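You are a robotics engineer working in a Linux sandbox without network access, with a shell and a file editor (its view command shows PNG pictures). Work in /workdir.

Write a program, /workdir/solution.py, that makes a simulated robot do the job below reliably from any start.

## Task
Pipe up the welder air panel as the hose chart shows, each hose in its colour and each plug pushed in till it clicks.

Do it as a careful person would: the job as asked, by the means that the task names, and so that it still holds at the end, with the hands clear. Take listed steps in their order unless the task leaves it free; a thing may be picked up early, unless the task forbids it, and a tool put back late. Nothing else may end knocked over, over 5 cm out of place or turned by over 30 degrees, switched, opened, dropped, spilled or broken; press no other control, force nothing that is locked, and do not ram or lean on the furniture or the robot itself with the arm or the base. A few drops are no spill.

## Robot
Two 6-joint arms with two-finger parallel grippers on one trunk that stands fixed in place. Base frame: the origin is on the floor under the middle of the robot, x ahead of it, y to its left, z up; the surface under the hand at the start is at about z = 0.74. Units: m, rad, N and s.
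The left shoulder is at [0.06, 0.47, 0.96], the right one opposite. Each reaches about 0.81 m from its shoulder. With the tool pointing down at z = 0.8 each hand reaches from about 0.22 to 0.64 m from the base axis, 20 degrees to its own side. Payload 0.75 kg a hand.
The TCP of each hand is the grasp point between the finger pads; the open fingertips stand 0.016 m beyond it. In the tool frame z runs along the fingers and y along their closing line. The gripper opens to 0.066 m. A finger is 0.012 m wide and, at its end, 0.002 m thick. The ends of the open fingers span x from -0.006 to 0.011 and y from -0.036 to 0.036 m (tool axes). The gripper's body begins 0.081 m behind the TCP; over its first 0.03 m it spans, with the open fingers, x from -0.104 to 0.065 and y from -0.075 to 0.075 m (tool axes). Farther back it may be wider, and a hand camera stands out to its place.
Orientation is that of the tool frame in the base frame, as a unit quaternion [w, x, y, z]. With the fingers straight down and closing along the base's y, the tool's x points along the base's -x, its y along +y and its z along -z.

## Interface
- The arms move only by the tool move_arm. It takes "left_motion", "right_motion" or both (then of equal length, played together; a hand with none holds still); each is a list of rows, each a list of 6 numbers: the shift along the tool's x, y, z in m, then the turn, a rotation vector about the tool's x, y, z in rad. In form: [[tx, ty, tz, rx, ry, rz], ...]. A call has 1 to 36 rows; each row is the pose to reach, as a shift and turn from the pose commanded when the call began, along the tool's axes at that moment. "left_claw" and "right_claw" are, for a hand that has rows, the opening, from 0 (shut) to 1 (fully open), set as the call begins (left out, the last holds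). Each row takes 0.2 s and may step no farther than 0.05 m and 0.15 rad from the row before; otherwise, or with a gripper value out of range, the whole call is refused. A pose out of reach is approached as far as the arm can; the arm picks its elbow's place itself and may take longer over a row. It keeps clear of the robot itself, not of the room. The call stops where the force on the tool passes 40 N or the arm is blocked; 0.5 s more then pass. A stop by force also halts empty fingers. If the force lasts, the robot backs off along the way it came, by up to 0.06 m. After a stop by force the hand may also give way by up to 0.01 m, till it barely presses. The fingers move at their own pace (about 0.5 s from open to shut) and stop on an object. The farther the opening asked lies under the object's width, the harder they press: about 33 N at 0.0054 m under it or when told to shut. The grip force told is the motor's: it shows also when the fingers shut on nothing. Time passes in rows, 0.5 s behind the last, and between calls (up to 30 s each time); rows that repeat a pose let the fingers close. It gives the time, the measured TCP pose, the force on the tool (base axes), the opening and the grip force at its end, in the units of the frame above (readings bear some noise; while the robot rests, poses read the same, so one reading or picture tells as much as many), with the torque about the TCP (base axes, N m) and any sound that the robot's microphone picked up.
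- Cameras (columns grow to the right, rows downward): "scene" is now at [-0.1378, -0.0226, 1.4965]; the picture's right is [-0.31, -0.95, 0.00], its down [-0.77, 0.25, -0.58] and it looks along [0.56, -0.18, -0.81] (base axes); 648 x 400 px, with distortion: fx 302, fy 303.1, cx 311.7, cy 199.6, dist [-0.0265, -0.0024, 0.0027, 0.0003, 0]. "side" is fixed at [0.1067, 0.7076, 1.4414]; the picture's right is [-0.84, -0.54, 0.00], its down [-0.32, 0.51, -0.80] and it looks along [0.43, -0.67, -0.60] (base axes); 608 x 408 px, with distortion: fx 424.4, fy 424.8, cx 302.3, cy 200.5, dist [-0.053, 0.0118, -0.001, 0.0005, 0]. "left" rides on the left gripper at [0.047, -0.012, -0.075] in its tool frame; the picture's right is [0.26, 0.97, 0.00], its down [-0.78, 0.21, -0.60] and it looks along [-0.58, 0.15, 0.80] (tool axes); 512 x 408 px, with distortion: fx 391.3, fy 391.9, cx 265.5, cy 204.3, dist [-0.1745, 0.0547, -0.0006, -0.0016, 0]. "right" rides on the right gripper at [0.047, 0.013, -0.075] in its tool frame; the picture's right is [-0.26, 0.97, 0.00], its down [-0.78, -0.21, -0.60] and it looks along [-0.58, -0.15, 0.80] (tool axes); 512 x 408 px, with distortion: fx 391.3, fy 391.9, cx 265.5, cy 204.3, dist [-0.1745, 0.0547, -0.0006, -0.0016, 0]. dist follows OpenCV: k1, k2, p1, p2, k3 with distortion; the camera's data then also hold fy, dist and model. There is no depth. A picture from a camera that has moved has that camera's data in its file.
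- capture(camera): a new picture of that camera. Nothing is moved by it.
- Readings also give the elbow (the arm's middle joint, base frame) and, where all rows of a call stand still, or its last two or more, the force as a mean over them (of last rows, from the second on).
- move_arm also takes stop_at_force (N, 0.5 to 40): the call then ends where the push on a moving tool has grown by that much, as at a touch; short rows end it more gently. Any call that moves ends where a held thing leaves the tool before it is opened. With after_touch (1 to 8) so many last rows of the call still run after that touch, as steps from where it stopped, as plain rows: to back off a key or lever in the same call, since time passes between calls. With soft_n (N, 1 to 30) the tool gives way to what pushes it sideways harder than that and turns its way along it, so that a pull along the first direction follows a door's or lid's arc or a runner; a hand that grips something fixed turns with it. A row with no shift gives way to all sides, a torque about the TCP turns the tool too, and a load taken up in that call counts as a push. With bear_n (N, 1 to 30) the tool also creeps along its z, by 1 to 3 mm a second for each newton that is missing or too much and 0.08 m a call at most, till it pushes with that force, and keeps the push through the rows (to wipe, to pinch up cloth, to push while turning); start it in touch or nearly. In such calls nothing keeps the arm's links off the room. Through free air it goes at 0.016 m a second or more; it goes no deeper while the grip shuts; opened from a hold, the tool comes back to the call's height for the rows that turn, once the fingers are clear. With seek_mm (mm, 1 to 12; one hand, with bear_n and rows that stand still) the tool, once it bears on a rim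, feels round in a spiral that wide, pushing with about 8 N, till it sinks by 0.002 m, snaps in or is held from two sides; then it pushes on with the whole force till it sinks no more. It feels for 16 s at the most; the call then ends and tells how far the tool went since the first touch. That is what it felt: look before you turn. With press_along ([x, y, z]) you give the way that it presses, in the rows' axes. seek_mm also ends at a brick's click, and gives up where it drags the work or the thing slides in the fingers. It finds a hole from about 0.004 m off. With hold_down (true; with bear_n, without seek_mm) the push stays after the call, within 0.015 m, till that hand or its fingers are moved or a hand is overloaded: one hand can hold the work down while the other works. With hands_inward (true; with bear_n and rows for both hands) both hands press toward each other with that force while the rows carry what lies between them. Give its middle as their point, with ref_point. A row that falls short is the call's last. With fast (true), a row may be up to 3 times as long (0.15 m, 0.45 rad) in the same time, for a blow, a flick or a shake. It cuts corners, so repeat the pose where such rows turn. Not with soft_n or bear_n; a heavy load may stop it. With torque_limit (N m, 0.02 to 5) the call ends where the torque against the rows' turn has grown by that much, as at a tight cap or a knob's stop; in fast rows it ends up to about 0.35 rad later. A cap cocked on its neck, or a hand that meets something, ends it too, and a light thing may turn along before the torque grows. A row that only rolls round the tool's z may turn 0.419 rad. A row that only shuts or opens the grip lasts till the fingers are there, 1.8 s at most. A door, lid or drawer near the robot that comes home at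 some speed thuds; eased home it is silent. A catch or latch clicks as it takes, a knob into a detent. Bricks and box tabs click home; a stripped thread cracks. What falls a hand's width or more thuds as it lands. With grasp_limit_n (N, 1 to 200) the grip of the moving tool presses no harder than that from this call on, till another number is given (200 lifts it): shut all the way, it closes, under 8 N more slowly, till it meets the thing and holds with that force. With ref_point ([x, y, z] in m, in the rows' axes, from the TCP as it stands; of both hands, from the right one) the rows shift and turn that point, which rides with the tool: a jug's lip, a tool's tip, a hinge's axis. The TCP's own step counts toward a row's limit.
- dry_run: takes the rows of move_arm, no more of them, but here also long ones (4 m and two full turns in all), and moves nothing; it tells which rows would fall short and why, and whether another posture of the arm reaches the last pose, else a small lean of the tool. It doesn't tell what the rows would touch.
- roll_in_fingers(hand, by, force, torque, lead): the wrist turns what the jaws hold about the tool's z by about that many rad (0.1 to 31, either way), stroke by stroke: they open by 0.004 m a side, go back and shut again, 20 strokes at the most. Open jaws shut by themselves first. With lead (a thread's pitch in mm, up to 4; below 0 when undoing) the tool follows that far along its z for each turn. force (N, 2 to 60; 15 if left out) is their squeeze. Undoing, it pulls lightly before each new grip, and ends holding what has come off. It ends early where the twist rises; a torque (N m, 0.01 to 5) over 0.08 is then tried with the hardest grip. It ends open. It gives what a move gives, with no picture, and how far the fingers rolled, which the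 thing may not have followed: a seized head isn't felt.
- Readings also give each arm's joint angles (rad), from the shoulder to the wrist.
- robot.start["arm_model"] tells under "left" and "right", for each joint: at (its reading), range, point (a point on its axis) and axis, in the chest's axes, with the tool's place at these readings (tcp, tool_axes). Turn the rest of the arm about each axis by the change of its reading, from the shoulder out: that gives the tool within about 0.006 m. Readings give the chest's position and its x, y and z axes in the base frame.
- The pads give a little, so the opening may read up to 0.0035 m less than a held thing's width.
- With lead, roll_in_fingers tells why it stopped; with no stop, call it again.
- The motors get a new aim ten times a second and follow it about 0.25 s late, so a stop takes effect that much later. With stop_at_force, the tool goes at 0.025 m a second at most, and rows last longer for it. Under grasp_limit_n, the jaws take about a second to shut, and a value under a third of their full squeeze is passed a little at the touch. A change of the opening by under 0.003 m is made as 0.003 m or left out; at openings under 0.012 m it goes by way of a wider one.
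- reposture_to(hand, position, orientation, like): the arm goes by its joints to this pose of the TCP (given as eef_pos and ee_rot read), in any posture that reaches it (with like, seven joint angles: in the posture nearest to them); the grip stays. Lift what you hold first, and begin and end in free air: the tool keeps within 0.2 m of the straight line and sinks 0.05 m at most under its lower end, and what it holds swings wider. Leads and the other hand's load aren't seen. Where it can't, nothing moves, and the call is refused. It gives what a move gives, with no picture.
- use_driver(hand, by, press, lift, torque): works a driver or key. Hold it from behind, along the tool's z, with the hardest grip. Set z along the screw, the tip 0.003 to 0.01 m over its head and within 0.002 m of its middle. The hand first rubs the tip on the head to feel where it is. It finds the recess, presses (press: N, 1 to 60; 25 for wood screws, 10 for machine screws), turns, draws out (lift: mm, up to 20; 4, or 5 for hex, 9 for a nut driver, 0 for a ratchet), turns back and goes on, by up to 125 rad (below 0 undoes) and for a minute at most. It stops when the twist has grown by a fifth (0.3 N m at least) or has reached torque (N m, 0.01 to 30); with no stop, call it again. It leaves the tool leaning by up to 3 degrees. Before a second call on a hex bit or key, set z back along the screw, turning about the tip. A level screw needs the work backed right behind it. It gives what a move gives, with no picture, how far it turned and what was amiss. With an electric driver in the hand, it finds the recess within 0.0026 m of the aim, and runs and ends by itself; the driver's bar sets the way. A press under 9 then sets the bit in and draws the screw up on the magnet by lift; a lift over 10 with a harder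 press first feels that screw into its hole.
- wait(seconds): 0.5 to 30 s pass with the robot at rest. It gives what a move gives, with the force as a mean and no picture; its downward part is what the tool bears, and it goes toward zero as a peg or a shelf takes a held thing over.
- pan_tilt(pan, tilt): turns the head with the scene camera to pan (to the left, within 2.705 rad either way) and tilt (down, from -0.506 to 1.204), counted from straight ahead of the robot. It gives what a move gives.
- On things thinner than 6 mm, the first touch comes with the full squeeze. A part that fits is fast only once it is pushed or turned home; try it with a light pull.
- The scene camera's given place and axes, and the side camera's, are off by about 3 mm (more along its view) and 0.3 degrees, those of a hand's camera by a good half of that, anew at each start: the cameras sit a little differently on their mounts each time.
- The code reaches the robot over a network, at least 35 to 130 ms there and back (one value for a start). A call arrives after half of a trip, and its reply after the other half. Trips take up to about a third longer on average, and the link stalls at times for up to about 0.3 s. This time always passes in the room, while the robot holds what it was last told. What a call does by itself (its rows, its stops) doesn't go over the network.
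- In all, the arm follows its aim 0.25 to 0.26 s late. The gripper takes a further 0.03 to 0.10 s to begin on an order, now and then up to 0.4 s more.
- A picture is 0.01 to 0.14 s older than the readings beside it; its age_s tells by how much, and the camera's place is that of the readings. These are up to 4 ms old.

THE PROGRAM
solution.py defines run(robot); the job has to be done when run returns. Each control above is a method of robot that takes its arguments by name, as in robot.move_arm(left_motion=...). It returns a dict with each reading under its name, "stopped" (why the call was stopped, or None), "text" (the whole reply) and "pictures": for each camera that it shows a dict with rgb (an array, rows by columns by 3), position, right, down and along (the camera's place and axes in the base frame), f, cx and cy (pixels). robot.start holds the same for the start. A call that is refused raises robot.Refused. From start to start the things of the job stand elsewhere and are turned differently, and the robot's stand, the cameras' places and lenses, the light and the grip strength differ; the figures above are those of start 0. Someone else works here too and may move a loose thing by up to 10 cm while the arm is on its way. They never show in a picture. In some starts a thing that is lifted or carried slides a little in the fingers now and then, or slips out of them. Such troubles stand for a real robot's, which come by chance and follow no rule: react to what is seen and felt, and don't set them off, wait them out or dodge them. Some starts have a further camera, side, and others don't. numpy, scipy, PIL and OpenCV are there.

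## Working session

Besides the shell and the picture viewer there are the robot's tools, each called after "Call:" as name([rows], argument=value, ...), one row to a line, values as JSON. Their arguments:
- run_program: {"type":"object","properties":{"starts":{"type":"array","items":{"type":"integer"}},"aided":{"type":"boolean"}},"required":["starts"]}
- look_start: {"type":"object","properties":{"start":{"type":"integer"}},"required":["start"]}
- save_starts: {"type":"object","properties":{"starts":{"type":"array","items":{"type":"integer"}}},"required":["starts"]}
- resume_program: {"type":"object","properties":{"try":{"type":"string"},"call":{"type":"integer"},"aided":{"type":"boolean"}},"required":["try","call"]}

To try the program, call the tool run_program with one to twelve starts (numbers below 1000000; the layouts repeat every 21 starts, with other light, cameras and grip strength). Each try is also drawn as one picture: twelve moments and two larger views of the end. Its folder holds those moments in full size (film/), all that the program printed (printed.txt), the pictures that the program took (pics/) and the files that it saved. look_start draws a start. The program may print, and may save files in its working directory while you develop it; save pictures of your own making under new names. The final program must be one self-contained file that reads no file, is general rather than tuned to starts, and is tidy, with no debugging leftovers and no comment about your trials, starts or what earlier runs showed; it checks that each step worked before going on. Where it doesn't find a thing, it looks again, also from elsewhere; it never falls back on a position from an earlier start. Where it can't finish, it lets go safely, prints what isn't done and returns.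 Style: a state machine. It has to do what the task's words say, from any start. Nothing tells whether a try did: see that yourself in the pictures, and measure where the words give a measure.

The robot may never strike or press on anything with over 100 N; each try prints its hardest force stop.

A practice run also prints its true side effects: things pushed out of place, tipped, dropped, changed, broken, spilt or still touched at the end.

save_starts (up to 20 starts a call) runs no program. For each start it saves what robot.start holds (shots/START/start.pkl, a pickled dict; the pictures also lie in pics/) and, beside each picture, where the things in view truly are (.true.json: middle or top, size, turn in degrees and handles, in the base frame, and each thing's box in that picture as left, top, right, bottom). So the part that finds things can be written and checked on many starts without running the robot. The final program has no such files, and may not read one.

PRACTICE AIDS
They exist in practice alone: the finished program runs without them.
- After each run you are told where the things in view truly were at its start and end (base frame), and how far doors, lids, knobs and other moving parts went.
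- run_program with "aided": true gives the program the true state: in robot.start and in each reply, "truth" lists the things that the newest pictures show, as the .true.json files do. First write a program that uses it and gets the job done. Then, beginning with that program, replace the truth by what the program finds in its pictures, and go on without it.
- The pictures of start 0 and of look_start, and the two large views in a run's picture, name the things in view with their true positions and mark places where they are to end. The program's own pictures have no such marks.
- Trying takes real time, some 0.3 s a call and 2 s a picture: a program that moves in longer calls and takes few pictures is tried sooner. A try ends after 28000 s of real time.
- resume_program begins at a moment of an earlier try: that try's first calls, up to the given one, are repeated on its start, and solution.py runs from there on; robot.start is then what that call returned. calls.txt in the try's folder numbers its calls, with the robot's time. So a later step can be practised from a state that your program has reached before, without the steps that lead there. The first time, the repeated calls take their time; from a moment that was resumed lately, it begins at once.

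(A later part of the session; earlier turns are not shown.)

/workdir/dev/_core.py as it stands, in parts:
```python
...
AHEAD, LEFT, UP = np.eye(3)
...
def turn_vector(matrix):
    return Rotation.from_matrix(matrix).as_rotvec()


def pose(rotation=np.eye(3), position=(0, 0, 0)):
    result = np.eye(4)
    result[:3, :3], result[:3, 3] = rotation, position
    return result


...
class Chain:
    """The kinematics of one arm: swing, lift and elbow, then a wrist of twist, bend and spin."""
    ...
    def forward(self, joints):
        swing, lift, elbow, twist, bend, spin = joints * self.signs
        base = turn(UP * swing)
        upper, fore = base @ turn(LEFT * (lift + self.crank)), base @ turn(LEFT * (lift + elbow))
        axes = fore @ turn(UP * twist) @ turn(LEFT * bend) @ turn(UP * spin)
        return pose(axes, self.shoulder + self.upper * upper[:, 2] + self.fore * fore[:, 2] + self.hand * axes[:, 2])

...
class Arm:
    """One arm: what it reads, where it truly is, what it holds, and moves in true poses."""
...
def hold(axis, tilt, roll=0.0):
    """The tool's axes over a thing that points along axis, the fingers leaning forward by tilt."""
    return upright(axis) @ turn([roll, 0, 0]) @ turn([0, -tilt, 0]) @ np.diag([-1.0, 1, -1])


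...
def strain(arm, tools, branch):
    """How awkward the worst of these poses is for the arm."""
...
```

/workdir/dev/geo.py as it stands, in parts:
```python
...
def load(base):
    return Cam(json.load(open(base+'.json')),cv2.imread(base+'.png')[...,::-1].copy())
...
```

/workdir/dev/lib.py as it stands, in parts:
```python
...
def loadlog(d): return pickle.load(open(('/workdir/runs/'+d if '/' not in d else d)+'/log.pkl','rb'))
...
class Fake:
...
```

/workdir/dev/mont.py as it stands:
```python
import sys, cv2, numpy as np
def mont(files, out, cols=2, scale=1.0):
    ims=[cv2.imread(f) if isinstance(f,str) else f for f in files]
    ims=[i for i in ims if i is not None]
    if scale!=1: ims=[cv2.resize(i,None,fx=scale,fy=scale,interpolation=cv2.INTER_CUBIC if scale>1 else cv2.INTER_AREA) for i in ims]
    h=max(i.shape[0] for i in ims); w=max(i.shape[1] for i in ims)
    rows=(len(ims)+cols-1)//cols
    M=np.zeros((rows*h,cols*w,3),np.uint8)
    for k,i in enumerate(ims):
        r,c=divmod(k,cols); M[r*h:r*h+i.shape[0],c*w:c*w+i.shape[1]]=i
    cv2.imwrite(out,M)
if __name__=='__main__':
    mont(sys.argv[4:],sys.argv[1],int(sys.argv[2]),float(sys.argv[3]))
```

View /workdir/pics/a.png

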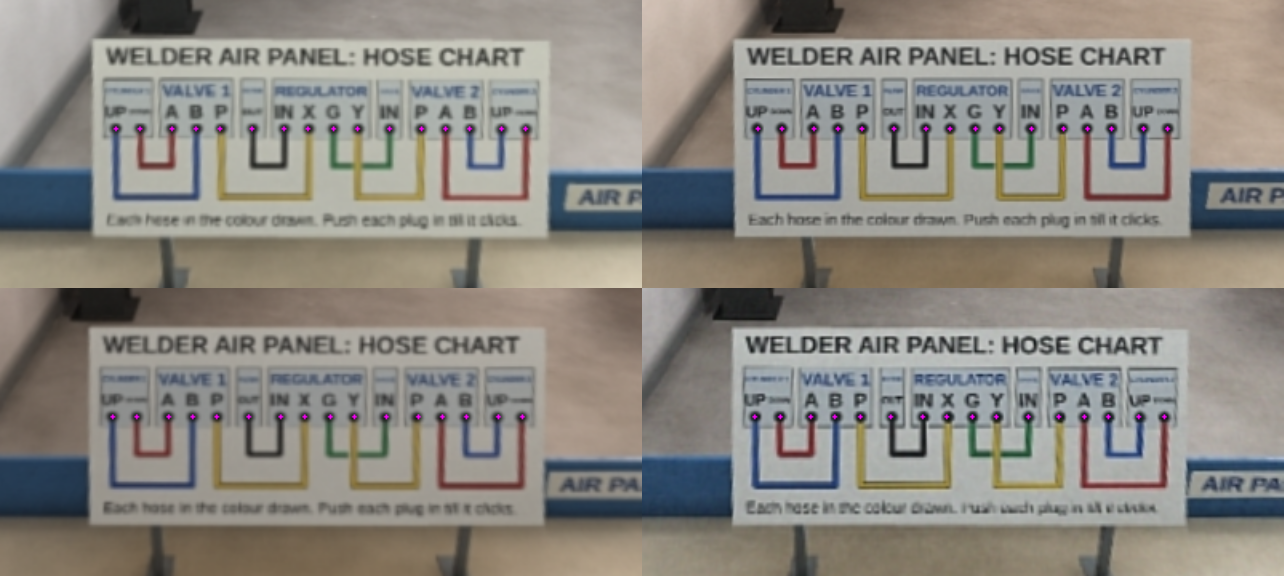

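```bash
cd /workdir/dev; cat > k7.py <<'E'
from lib import *
O=pickle.load(open('/workdir/runs/007_start1/loops.pkl','rb'))
f=lambda v:' '.join('%.1f'%x for x in v)
S=[o for o in O if o[0]=='left']; A=np.array([o[2] for o in S]); Q=np.array([o[3] for o in S]); T=np.array([o[1] for o in S]); print(Q[0])
D=np.diff(Q,axis=0,prepend=Q[:1])*1e3
for k in range(6):
    m=T=='j%d'%k; print('j%d lag'%k,f((A-Q)[m,k]*1e3)); print('   dq',f(D[m,k])); print('   cross rms',f(D[m].std(0)))
S=[o for o in O if o[0]=='right']; A=np.array([o[2] for o in S]); Q=np.array([o[3] for o in S]); print(Q[0]); D=np.diff(Q,axis=0,prepend=Q[:1])*1e3
for k in range(6):
    print('j%d lag'%k,' '.join('%.0f'%x for x in (A-Q)[:,k]*1e3)); print('   dq',' '.join('%.0f'%x for x in D[:,k]))
E
python k7.py
```

```text
[ 0.8064  0.5476  1.6891 -0.6945  0.6228  1.3268]
j0 lag 1.2 5.0 4.2 5.4 4.0 3.9 0.6 -2.1 -0.7 -2.9 -3.2 -3.6 -1.8 -2.0 -0.7 -1.2 1.1 3.7 4.1 3.6 4.2 3.0
   dq 0.7 -0.8 3.8 1.8 4.4 3.0 0.4 -0.3 -4.5 -0.7 -2.7 -2.7 -4.8 -2.8 -4.3 -2.5 0.8 0.3 2.6 3.5 2.4 4.2
   cross rms 2.9 0.7 1.5 2.7 2.9 3.9
j1 lag -3.2 -1.2 -0.3 -3.4 -3.7 -2.3 -11.9 -20.5 -26.3 -34.6 -42.2 -44.4 -44.0 -45.9 -46.0 -47.9 -39.1 -31.8 -22.1 -15.1 -7.3 -0.8
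   dq -0.5 6.0 7.1 11.1 8.3 6.6 1.5 0.6 -2.1 0.3 -0.4 -5.8 -8.4 -6.0 -7.9 -6.2 -0.8 0.7 -1.7 1.0 0.2 1.4
   cross rms 0.6 5.1 1.6 4.4 2.5 5.2
j2 lag -0.0 1.5 -0.7 0.9 1.6 2.9 -4.2 -5.9 -10.3 -10.3 -10.6 -9.8 -9.4 -7.4 -12.7 -11.5 -2.7 0.5 3.0 2.2 -1.6 -1.2
   dq 0.0 3.5 7.1 3.5 4.3 3.7 2.2 -3.3 -0.7 -4.9 -4.7 -5.8 -5.5 -7.0 0.3 -6.2 -3.8 1.8 2.6 5.7 8.8 4.6
   cross rms 0.4 0.9 4.6 3.9 2.6 4.4
j3 lag -2.3 2.2 -3.5 1.3 3.1 7.4 3.8 0.5 -10.3 -3.5 -7.0 -3.1 -6.7 0.9 -2.9 0.6 4.9 6.1 6.4 11.2 15.8 -3.2
   dq 3.5 -0.5 9.6 -0.7 2.2 -0.3 -0.4 -0.7 6.8 -10.8 -0.5 -7.9 -0.4 -11.6 -0.2 -7.4 -0.3 2.8 3.7 -0.9 -0.6 23.0
   cross rms 0.6 0.4 1.0 7.0 1.6 6.3
j4 lag 4.1 5.6 0.1 1.9 6.8 2.9 -4.4 -1.7 -5.9 -8.6 -1.3 -4.9 -8.9 -3.2 -6.1 -7.9 -5.2 -1.4 -2.5 1.9 6.4 6.2
   dq 0.3 2.5 9.4 2.2 -0.9 8.0 3.3 -6.7 0.2 -1.3 -11.3 -0.4 0.0 -9.7 -1.1 -2.1 1.3 0.2 5.1 -0.5 -0.5 4.1
   cross rms 0.5 0.5 1.0 4.6 4.7 4.0
j5 lag 1.6 5.0 7.0 14.9 1.5 1.1 -3.2 4.5 -1.0 -3.0 -6.4 -11.2 6.4 4.2 -5.3 -7.6 -2.0 3.5 8.7 -3.5 0.2 8.2
   dq 1.2 0.6 2.0 -4.0 17.5 4.3 0.3 -11.6 1.5 -2.0 -0.6 0.8 -21.6 -1.8 5.4 -1.6 -1.6 -1.5 -1.2 16.2 0.3 -4.0
   cross rms 0.5 0.6 1.2 5.2 2.4 7.6
[ 0.9036  0.6908  1.4129 -0.6202  0.7808  1.2997]
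j0 lag -1 -1 -3 -2 -4 -3 -3 -3 -2 -3 -2 2 5 5 3 3 5 4 4 4 5 3 4 4 3 3 -2 -3 -3 -4 -3 -1 -2 -4 -4 -4 -3 -3 -2 -2 -2 2 2 3 4 3 3 2 3 3 -1 -3 -2 -3 -3 -1 -1 -2 -3 -4 -4
   dq 0 -0 -3 -5 -3 -5 -5 -5 -5 -3 -1 0 1 5 6 5 3 5 4 5 4 6 4 5 6 0 0 -4 -5 -4 -6 -6 -4 -3 -4 -5 -6 -4 -6 -4 -0 0 4 3 2 5 3 4 3 0 -0 -1 -5 -2 -4 -5 -3 -3 -3 -3 -0
j1 lag -4 -4 -1 -5 -5 -4 -6 -8 -6 -7 -7 -15 -21 -27 -33 -41 -45 -49 -49 -47 -48 -49 -45 -47 -49 -48 -40 -36 -29 -23 -18 -11 -5 -6 -4 -2 -4 -5 -7 -6 -6 -7 -5 -1 -4 0 -3 -2 -4 -5 -13 -21 -29 -37 -46 -50 -50 -49 -51 -52 -51
   dq 0 0 3 9 6 5 8 8 5 7 0 1 -0 -0 1 1 -2 -1 -6 -7 -5 -5 -9 -4 -3 -1 -3 1 -1 -1 0 -1 -0 7 4 3 9 7 8 6 0 8 5 4 10 4 12 7 10 1 -0 0 -0 1 0 -3 -8 -9 -5 -6 -1
j2 lag -12 -11 -17 -13 -11 -14 -12 -11 -13 -12 -11 1 3 -1 -0 2 2 0 1 3 3 2 -1 2 3 2 -13 -15 -13 -16 -16 -18 -20 -15 -16 -19 -15 -15 -14 -15 -14 -12 -15 -20 -16 -23 -16 -18 -15 -14 -2 -7 -3 -0 2 1 -0 -0 1 3 2
   dq 0 -1 -5 -15 -13 -9 -13 -13 -10 -13 -1 -0 10 16 10 9 12 12 10 9 10 12 13 7 9 1 5 -7 -13 -8 -11 -9 -8 -17 -10 -8 -16 -11 -13 -11 -1 -16 -12 -9 -20 -8 -22 -14 -19 -2 4 21 12 13 13 16 16 14 12 12 1
j3 lag -3 -3 -1 -1 -1 -4 -1 -3 -3 -0 -1 -6 -10 -8 -11 -8 -8 -6 -7 -10 -10 -9 -10 -11 -7 -8 -4 -1 -3 -1 -3 -2 1 1 1 1 -3 -2 -3 0 0 0 0 2 -3 0 -3 -2 -3 -3 -5 -5 -7 -9 -9 -10 -9 -7 -6 -8 -8
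   dq 0 0 2 4 5 6 1 6 4 2 1 1 -0 -6 -1 -7 -4 -6 -3 -1 -4 -5 -2 -3 -7 0 -1 2 5 2 6 3 1 4 4 5 8 3 4 1 0 2 3 1 8 -1 6 2 3 0 -1 -2 -1 -1 -3 -2 -3 -5 -3 -1 -0
j4 lag 4 3 5 3 1 4 5 5 6 5 5 0 -2 -1 -2 -6 -3 -3 -3 -4 -5 -4 -2 -5 -3 -4 1 0 1 4 7 8 9 5 4 6 5 6 7 8 7 5 5 5 5 10 5 5 5 4 -1 1 -0 -3 -4 -3 -3 -4 -3 -5 -5
   dq 0 1 -1 4 5 -1 1 2 1 3 0 2 0 -4 -1 2 -5 -3 -1 -1 -0 -3 -3 2 -3 1 -4 2 0 -2 -1 1 1 6 3 -0 3 1 2 2 0 10 7 8 8 3 13 8 9 1 -4 -10 -6 -5 -7 -8 -8 -7 -8 -6 -0
j5 lag 1 -1 -3 -2 -2 -1 -3 -1 -1 -4 -2 5 9 4 6 4 6 5 6 9 9 7 8 9 5 6 -3 -3 -2 -5 -1 -1 -6 -6 -5 -6 -1 -3 -2 -4 -3 -6 -5 -6 -1 -7 -2 -4 -2 -2 -1 1 2 4 5 6 5 5 4 3 3
   dq 0 2 -7 -10 -9 -10 -7 -11 -9 -6 -2 1 6 14 7 11 7 10 7 6 8 12 8 7 13 -0 -0 -9 -10 -7 -12 -9 -4 -9 -9 -9 -14 -8 -10 -7 -1 1 -2 -1 -7 4 -6 -0 -3 -0 0 1 -0 0 -0 1 2 1 3 2 -0
```

```bash
cd /workdir/dev; cat > k8.py <<'E'
from lib import *
O=pickle.load(open('/workdir/runs/007_start1/loops.pkl','rb')); st=loadlog('007_start1')[0][2]
f=lambda v,d=1:' '.join('%.*f'%(d,x) for x in v)
S=[o for o in O if o[0]=='left']; A=np.array([o[2] for o in S]); Q=np.array([o[4][Chain.USED] for o in S]); T=np.array([o[1] for o in S]); print(Q[0],S[0][3],S[0][4])
D=np.diff(Q,axis=0,prepend=Q[:1])*1e3
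for k in range(6):
    m=T=='j%d'%k; print('j%d lag'%k,f((A-Q)[m,k]*1e3,0)); print('   dq',f(D[m,k],0)); print('   cross rms',f(D[m].std(0)))
S=[o for o in O if o[0]=='right']; ch=Chain(st['arm_model']['right'],st['chest position'],-1)
A=np.array([ch.forward(o[2]) for o in S]); R=np.array([ch.forward(o[3]) for o in S]); Q=np.array([o[4][Chain.USED] for o in S]); C=np.array([o[2] for o in S])
for k in range(3): print('xyz'[k],f((R-A)[:,k,3]*1e3))
W=np.array([turn_vector(r[:3,:3]@a[:3,:3].T) for r,a in zip(R,A)])
for k in range(3): print('r'+'xyz'[k],f(W[:,k]*1e3,0))
for k in range(6): print('j%d'%k,f((C-Q)[:,k]*1e3,0))
E
python k8.py
```

```text
[ 0.806  0.548  1.689 -0.693  0.623  1.323] [ 0.8064  0.5476  1.6891 -0.6945  0.6228  1.3268] [ 0.806  0.548  0.     1.689 -0.693  0.623  1.323]
j0 lag 1 4 5 4 4 3 0 -3 -2 -3 -3 -4 -2 -3 -1 -2 1 4 3 3 4 4
   dq 0 0 2 4 3 4 0 0 -4 -2 -3 -2 -5 -2 -5 -2 0 0 4 3 2 3
   cross rms 2.8 0.6 0.8 2.9 2.0 3.9
j1 lag -4 -2 -0 -5 -4 -3 -12 -20 -28 -36 -43 -44 -45 -46 -45 -48 -40 -32 -24 -14 -8 -2
   dq 0 6 6 13 7 7 1 0 0 0 -1 -7 -7 -7 -9 -5 0 0 0 -2 2 2
   cross rms 0.6 5.2 0.6 4.4 1.4 4.5
j2 lag 1 1 0 2 2 3 -4 -7 -10 -8 -10 -8 -9 -7 -11 -9 -2 1 5 3 -1 1
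   dq 0 5 6 3 5 4 2 -2 -2 -7 -3 -7 -4 -7 -1 -7 -2 2 1 7 9 3
   cross rms 0.6 0.6 4.7 4.4 2.2 5.5
j3 lag -3 1 -7 -3 1 5 1 -3 -11 -6 -10 -4 -8 -3 -7 -4 0 1 3 7 11 -6
   dq 2 0 12 0 0 0 0 0 4 -9 0 -10 0 -9 0 -7 0 3 2 0 0 21
   cross rms 0.7 0.6 0.9 6.5 1.5 5.5
j4 lag 3 5 -0 3 7 5 -2 -3 -5 -9 -2 -5 -9 -4 -8 -8 -4 -0 -2 2 6 5
   dq 2 2 9 1 0 6 3 -3 -2 0 -11 -1 0 -9 0 -4 0 0 6 0 0 5
   cross rms 0.4 0.4 0.6 4.0 4.4 2.8
j5 lag 4 8 12 16 4 6 2 5 1 1 -3 -7 12 4 -0 -4 2 6 12 2 4 8
   dq 2 0 0 0 16 2 0 -7 0 -4 0 0 -23 4 0 0 -2 0 -2 14 2 0
   cross rms 0.0 0.2 0.0 4.3 1.7 7.0
x -3.3 -3.2 -4.4 -3.8 -4.3 -4.7 -3.9 -4.0 -3.9 -4.1 -3.6 -0.9 -0.4 -1.7 -3.0 -3.3 -2.9 -3.6 -3.3 -3.3 -3.0 -3.7 -3.8 -3.4 -3.3 -3.5 -7.1 -7.5 -6.5 -6.6 -5.7 -4.8 -4.8 -4.5 -4.7 -5.1 -4.4 -4.5 -3.9 -3.8 -3.6 -2.1 -2.3 -2.5 -1.8 -2.7 -2.1 -2.6 -2.0 -2.0 -2.3 -4.8 -4.7 -5.8 -6.0 -6.0 -6.3 -6.4 -6.5 -7.0 -7.0
y -2.0 -2.0 -2.3 -2.2 -1.4 -1.5 -1.4 -1.3 -1.8 -1.1 -1.3 -1.7 -3.7 -4.9 -4.8 -5.8 -6.6 -7.1 -7.2 -6.5 -6.9 -6.6 -6.8 -6.8 -6.4 -6.4 -6.6 -6.6 -5.0 -4.0 -3.4 -3.6 -3.1 -1.9 -2.0 -2.0 -1.8 -1.8 -1.9 -1.9 -1.9 -3.5 -3.9 -5.2 -4.7 -4.7 -4.4 -4.3 -4.2 -3.9 -1.2 -2.0 -2.5 -2.7 -3.6 -5.0 -5.0 -4.5 -4.0 -3.6 -3.9
z -6.1 -6.1 -6.2 -6.9 -6.4 -6.9 -7.4 -8.2 -8.1 -7.8 -7.7 -8.5 -11.8 -16.3 -19.8 -23.1 -25.4 -28.0 -27.6 -26.2 -26.4 -27.0 -26.0 -25.9 -26.7 -26.2 -26.0 -24.5 -20.5 -17.9 -15.0 -11.7 -9.0 -7.9 -7.4 -6.9 -7.4 -7.9 -8.4 -8.2 -8.1 -8.1 -7.6 -7.3 -7.4 -7.2 -7.5 -7.5 -7.8 -7.7 -8.6 -15.2 -18.5 -22.7 -26.8 -29.7 -29.6 -28.7 -29.4 -29.7 -29.5
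rx -8 -7 -8 -10 -10 -8 -8 -8 -8 -8 -8 -9 -15 -20 -25 -32 -35 -39 -39 -37 -39 -39 -37 -39 -39 -39 -38 -38 -30 -24 -19 -14 -10 -10 -10 -8 -8 -8 -8 -8 -8 -8 -8 -10 -8 -6 -8 -8 -8 -8 -9 -18 -22 -28 -35 -38 -38 -39 -39 -38 -38
ry 11 11 11 11 11 13 11 13 13 11 11 13 19 23 29 32 34 36 36 36 36 36 36 36 34 34 34 32 27 23 21 17 13 11 11 11 13 13 13 11 11 11 11 11 13 11 13 13 13 13 13 21 25 31 36 39 39 38 38 39 39
rz 2 1 2 2 2 2 2 2 2 2 2 -0 -4 -5 -4 -7 -5 -4 -4 -4 -4 -4 -4 -4 -4 -4 -2 0 0 2 4 3 2 2 2 2 2 2 2 2 2 -4 -4 -4 -4 -3 -4 -4 -4 -4 -2 2 1 1 1 0 0 2 2 0 0
j0 -2 -2 -3 -2 -4 -3 -2 -1 -3 -3 -1 3 6 5 3 3 5 4 5 5 4 4 4 5 2 2 -2 -3 -3 -4 -2 -2 -3 -2 -4 -3 -2 -1 -1 -1 -1 2 2 4 5 3 3 3 3 3 -1 -2 -3 -2 -3 -1 -2 -1 -2 -4 -4
j1 -4 -4 -3 -4 -5 -6 -7 -8 -7 -7 -7 -16 -22 -28 -34 -40 -46 -50 -50 -47 -48 -49 -45 -46 -49 -48 -43 -35 -30 -24 -19 -13 -8 -5 -5 -2 -5 -6 -7 -7 -7 -7 -4 -2 -3 -2 -3 -3 -4 -6 -14 -22 -30 -38 -46 -51 -50 -49 -51 -51 -51
j2 -13 -11 -16 -13 -11 -13 -10 -12 -13 -11 -9 1 2 -0 -1 0 3 2 1 4 2 2 0 -0 3 1 -10 -16 -14 -15 -16 -16 -17 -15 -18 -18 -15 -17 -15 -15 -13 -13 -14 -20 -15 -21 -16 -18 -17 -15 -1 -4 -1 1 1 2 -1 1 1 1 -1
j3 -3 -3 -3 -2 -5 -3 -4 -4 -2 -4 -4 -8 -11 -10 -10 -9 -11 -8 -9 -11 -10 -10 -11 -11 -10 -10 -6 -2 -3 -3 -2 -2 -1 -2 -2 -3 -3 -2 -2 -2 -2 -3 -2 -1 -4 -3 -3 -2 -4 -4 -6 -9 -10 -9 -10 -11 -9 -9 -8 -8 -8
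j4 5 5 4 4 1 3 4 5 5 4 4 1 -1 -3 -4 -2 -4 -3 -4 -4 -4 -4 -4 -3 -2 -2 -1 1 3 4 5 7 6 6 6 5 6 6 7 8 6 4 4 6 6 8 6 5 6 6 -3 -1 -2 -3 -2 -5 -3 -3 -4 -4 -4
j5 2 2 -1 2 2 -0 1 1 1 -0 -0 9 10 8 7 7 11 9 9 10 10 9 8 10 8 7 -1 -3 -2 -0 -1 1 -3 -2 -2 -2 -1 -1 1 -1 -1 -2 -3 -3 -0 -2 -1 -1 -1 -1 1 3 5 7 8 10 7 9 7 4 4
```

```bash
cd /workdir/dev; cat > p3.py <<'E'
from lib import *
st=pickle.load(open('/workdir/shots/0/start.pkl','rb')); a=Arm(Fake(st),'left'); print(a.chain.upper,a.chain.fore,a.chain.hand,a.chain.low,a.chain.high)
for tilt in (0.35,0.55,0.75):
  for x in (0.40,0.47):
    print('tilt',tilt,'x',x)
    for h in (0.05,0.2,0.26,0.32,0.38):
        print('  h %.2f'%h,' '.join('%5.1f'%min(strain(a,[pose(hold(AHEAD,tilt,r),(x,y,0.74+h))],1) for r in (0,-0.15,-0.3,0.15,0.3)) for y in np.arange(-0.15,0.5,0.05)))
E
python p3.py
```

```text
0.3058909773105443 0.3000107498074028 0.19981526468215582 [-3.0543 -1.8151  0.0349 -3.0543 -1.8326 -3.0543] [3.0543 1.2217 3.1067 3.0543 2.1991 3.0543]
tilt 0.35 x 0.4
  h 0.05   inf   3.2   0.0   0.0   0.0   0.0   0.0   0.0   0.0   0.0   0.0   0.1   1.1
  h 0.20   inf   inf   0.7   0.0   0.0   0.0   0.0   0.0   0.0   0.0   0.0   0.0   0.0
  h 0.26   inf   inf   3.0   0.0   0.0   0.0   0.0   0.0   0.0   0.0   0.0   0.0   0.0
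  h 0.32   inf   inf   inf   1.3   0.0   0.0   0.0   0.0   0.0   0.0   0.0   0.0   0.0
  h 0.38   inf   inf   inf   inf   1.1   0.0   0.0   0.0   0.0   0.0   0.0   0.0   0.0
tilt 0.35 x 0.47
  h 0.05   inf   inf   2.2   0.0   0.0   0.0   0.0   0.0   0.0   0.0   0.0   0.0   0.4
  h 0.20   inf   inf   inf   0.6   0.0   0.0   0.0   0.0   0.0   0.0   0.0   0.0   0.0
  h 0.26   inf   inf   inf   2.8   0.1   0.0   0.0   0.0   0.0   0.0   0.0   0.0   0.0
  h 0.32   inf   inf   inf   inf   1.7   0.0   0.0   0.0   0.0   0.0   0.0   0.0   0.0
  h 0.38   inf   inf   inf   inf   inf   2.0   0.1   0.0   0.0   0.0   0.0   0.0   0.0
tilt 0.55 x 0.4
  h 0.05   inf   1.5   0.0   0.0   0.0   0.0   0.0   0.0   0.0   0.0   0.0   0.3   1.3
  h 0.20   inf   4.5   0.0   0.0   0.0   0.0   0.0   0.0   0.0   0.0   0.0   0.0   0.0
  h 0.26   inf   inf   0.8   0.0   0.0   0.0   0.0   0.0   0.0   0.0   0.0   0.0   0.0
  h 0.32   inf   inf   4.3   0.1   0.0   0.0   0.0   0.0   0.0   0.0   0.0   0.0   0.0
  h 0.38   inf   inf   inf   2.7   0.0   0.0   0.0   0.0   0.0   0.0   0.0   0.0   0.0
tilt 0.55 x 0.47
  h 0.05   inf   inf   0.6   0.0   0.0   0.0   0.0   0.0   0.0   0.0   0.0   0.7   2.2
  h 0.20   inf   inf   2.5   0.0   0.0   0.0   0.0   0.0   0.0   0.0   0.0   0.0   0.0
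  h 0.26   inf   inf   inf   0.4   0.0   0.0   0.0   0.0   0.0   0.0   0.0   0.0   0.0
  h 0.32   inf   inf   inf   3.1   0.1   0.0   0.0   0.0   0.0   0.0   0.0   0.0   0.0
  h 0.38   inf   inf   inf   inf   2.4   0.1   0.0   0.0   0.0   0.0   0.0   0.0   0.0
tilt 0.75 x 0.4
  h 0.05   inf   1.0   0.0   0.0   0.0   0.0   0.0   0.0   0.0   0.0   0.1   1.0   3.2
  h 0.20   inf   2.4   0.0   0.0   0.0   0.0   0.0   0.0   0.0   0.0   0.0   0.0   0.5
  h 0.26   inf   5.9   0.1   0.0   0.0   0.0   0.0   0.0   0.0   0.0   0.0   0.0   0.0
  h 0.32   inf   inf   1.5   0.0   0.0   0.0   0.0   0.0   0.0   0.0   0.0   0.0   0.0
  h 0.38   inf   inf   inf   0.6   0.0   0.0   0.0   0.0   0.0   0.0   0.0   0.0   0.0
tilt 0.75 x 0.47
  h 0.05   inf   inf   0.2   0.0   0.0   0.0   0.0   0.0   0.0   0.0   0.1   0.8   2.4
  h 0.20   inf   inf   0.8   0.0   0.0   0.0   0.0   0.0   0.0   0.0   0.0   0.0   1.2
  h 0.26   inf   inf   2.5   0.0   0.0   0.0   0.0   0.0   0.0   0.0   0.0   0.0   0.0
  h 0.32   inf   inf   inf   0.6   0.0   0.0   0.0   0.0   0.0   0.0   0.0   0.0   0.0
  h 0.38   inf   inf   inf   4.7   0.3   0.0   0.0   0.0   0.0   0.0   0.0   0.0   0.0
```

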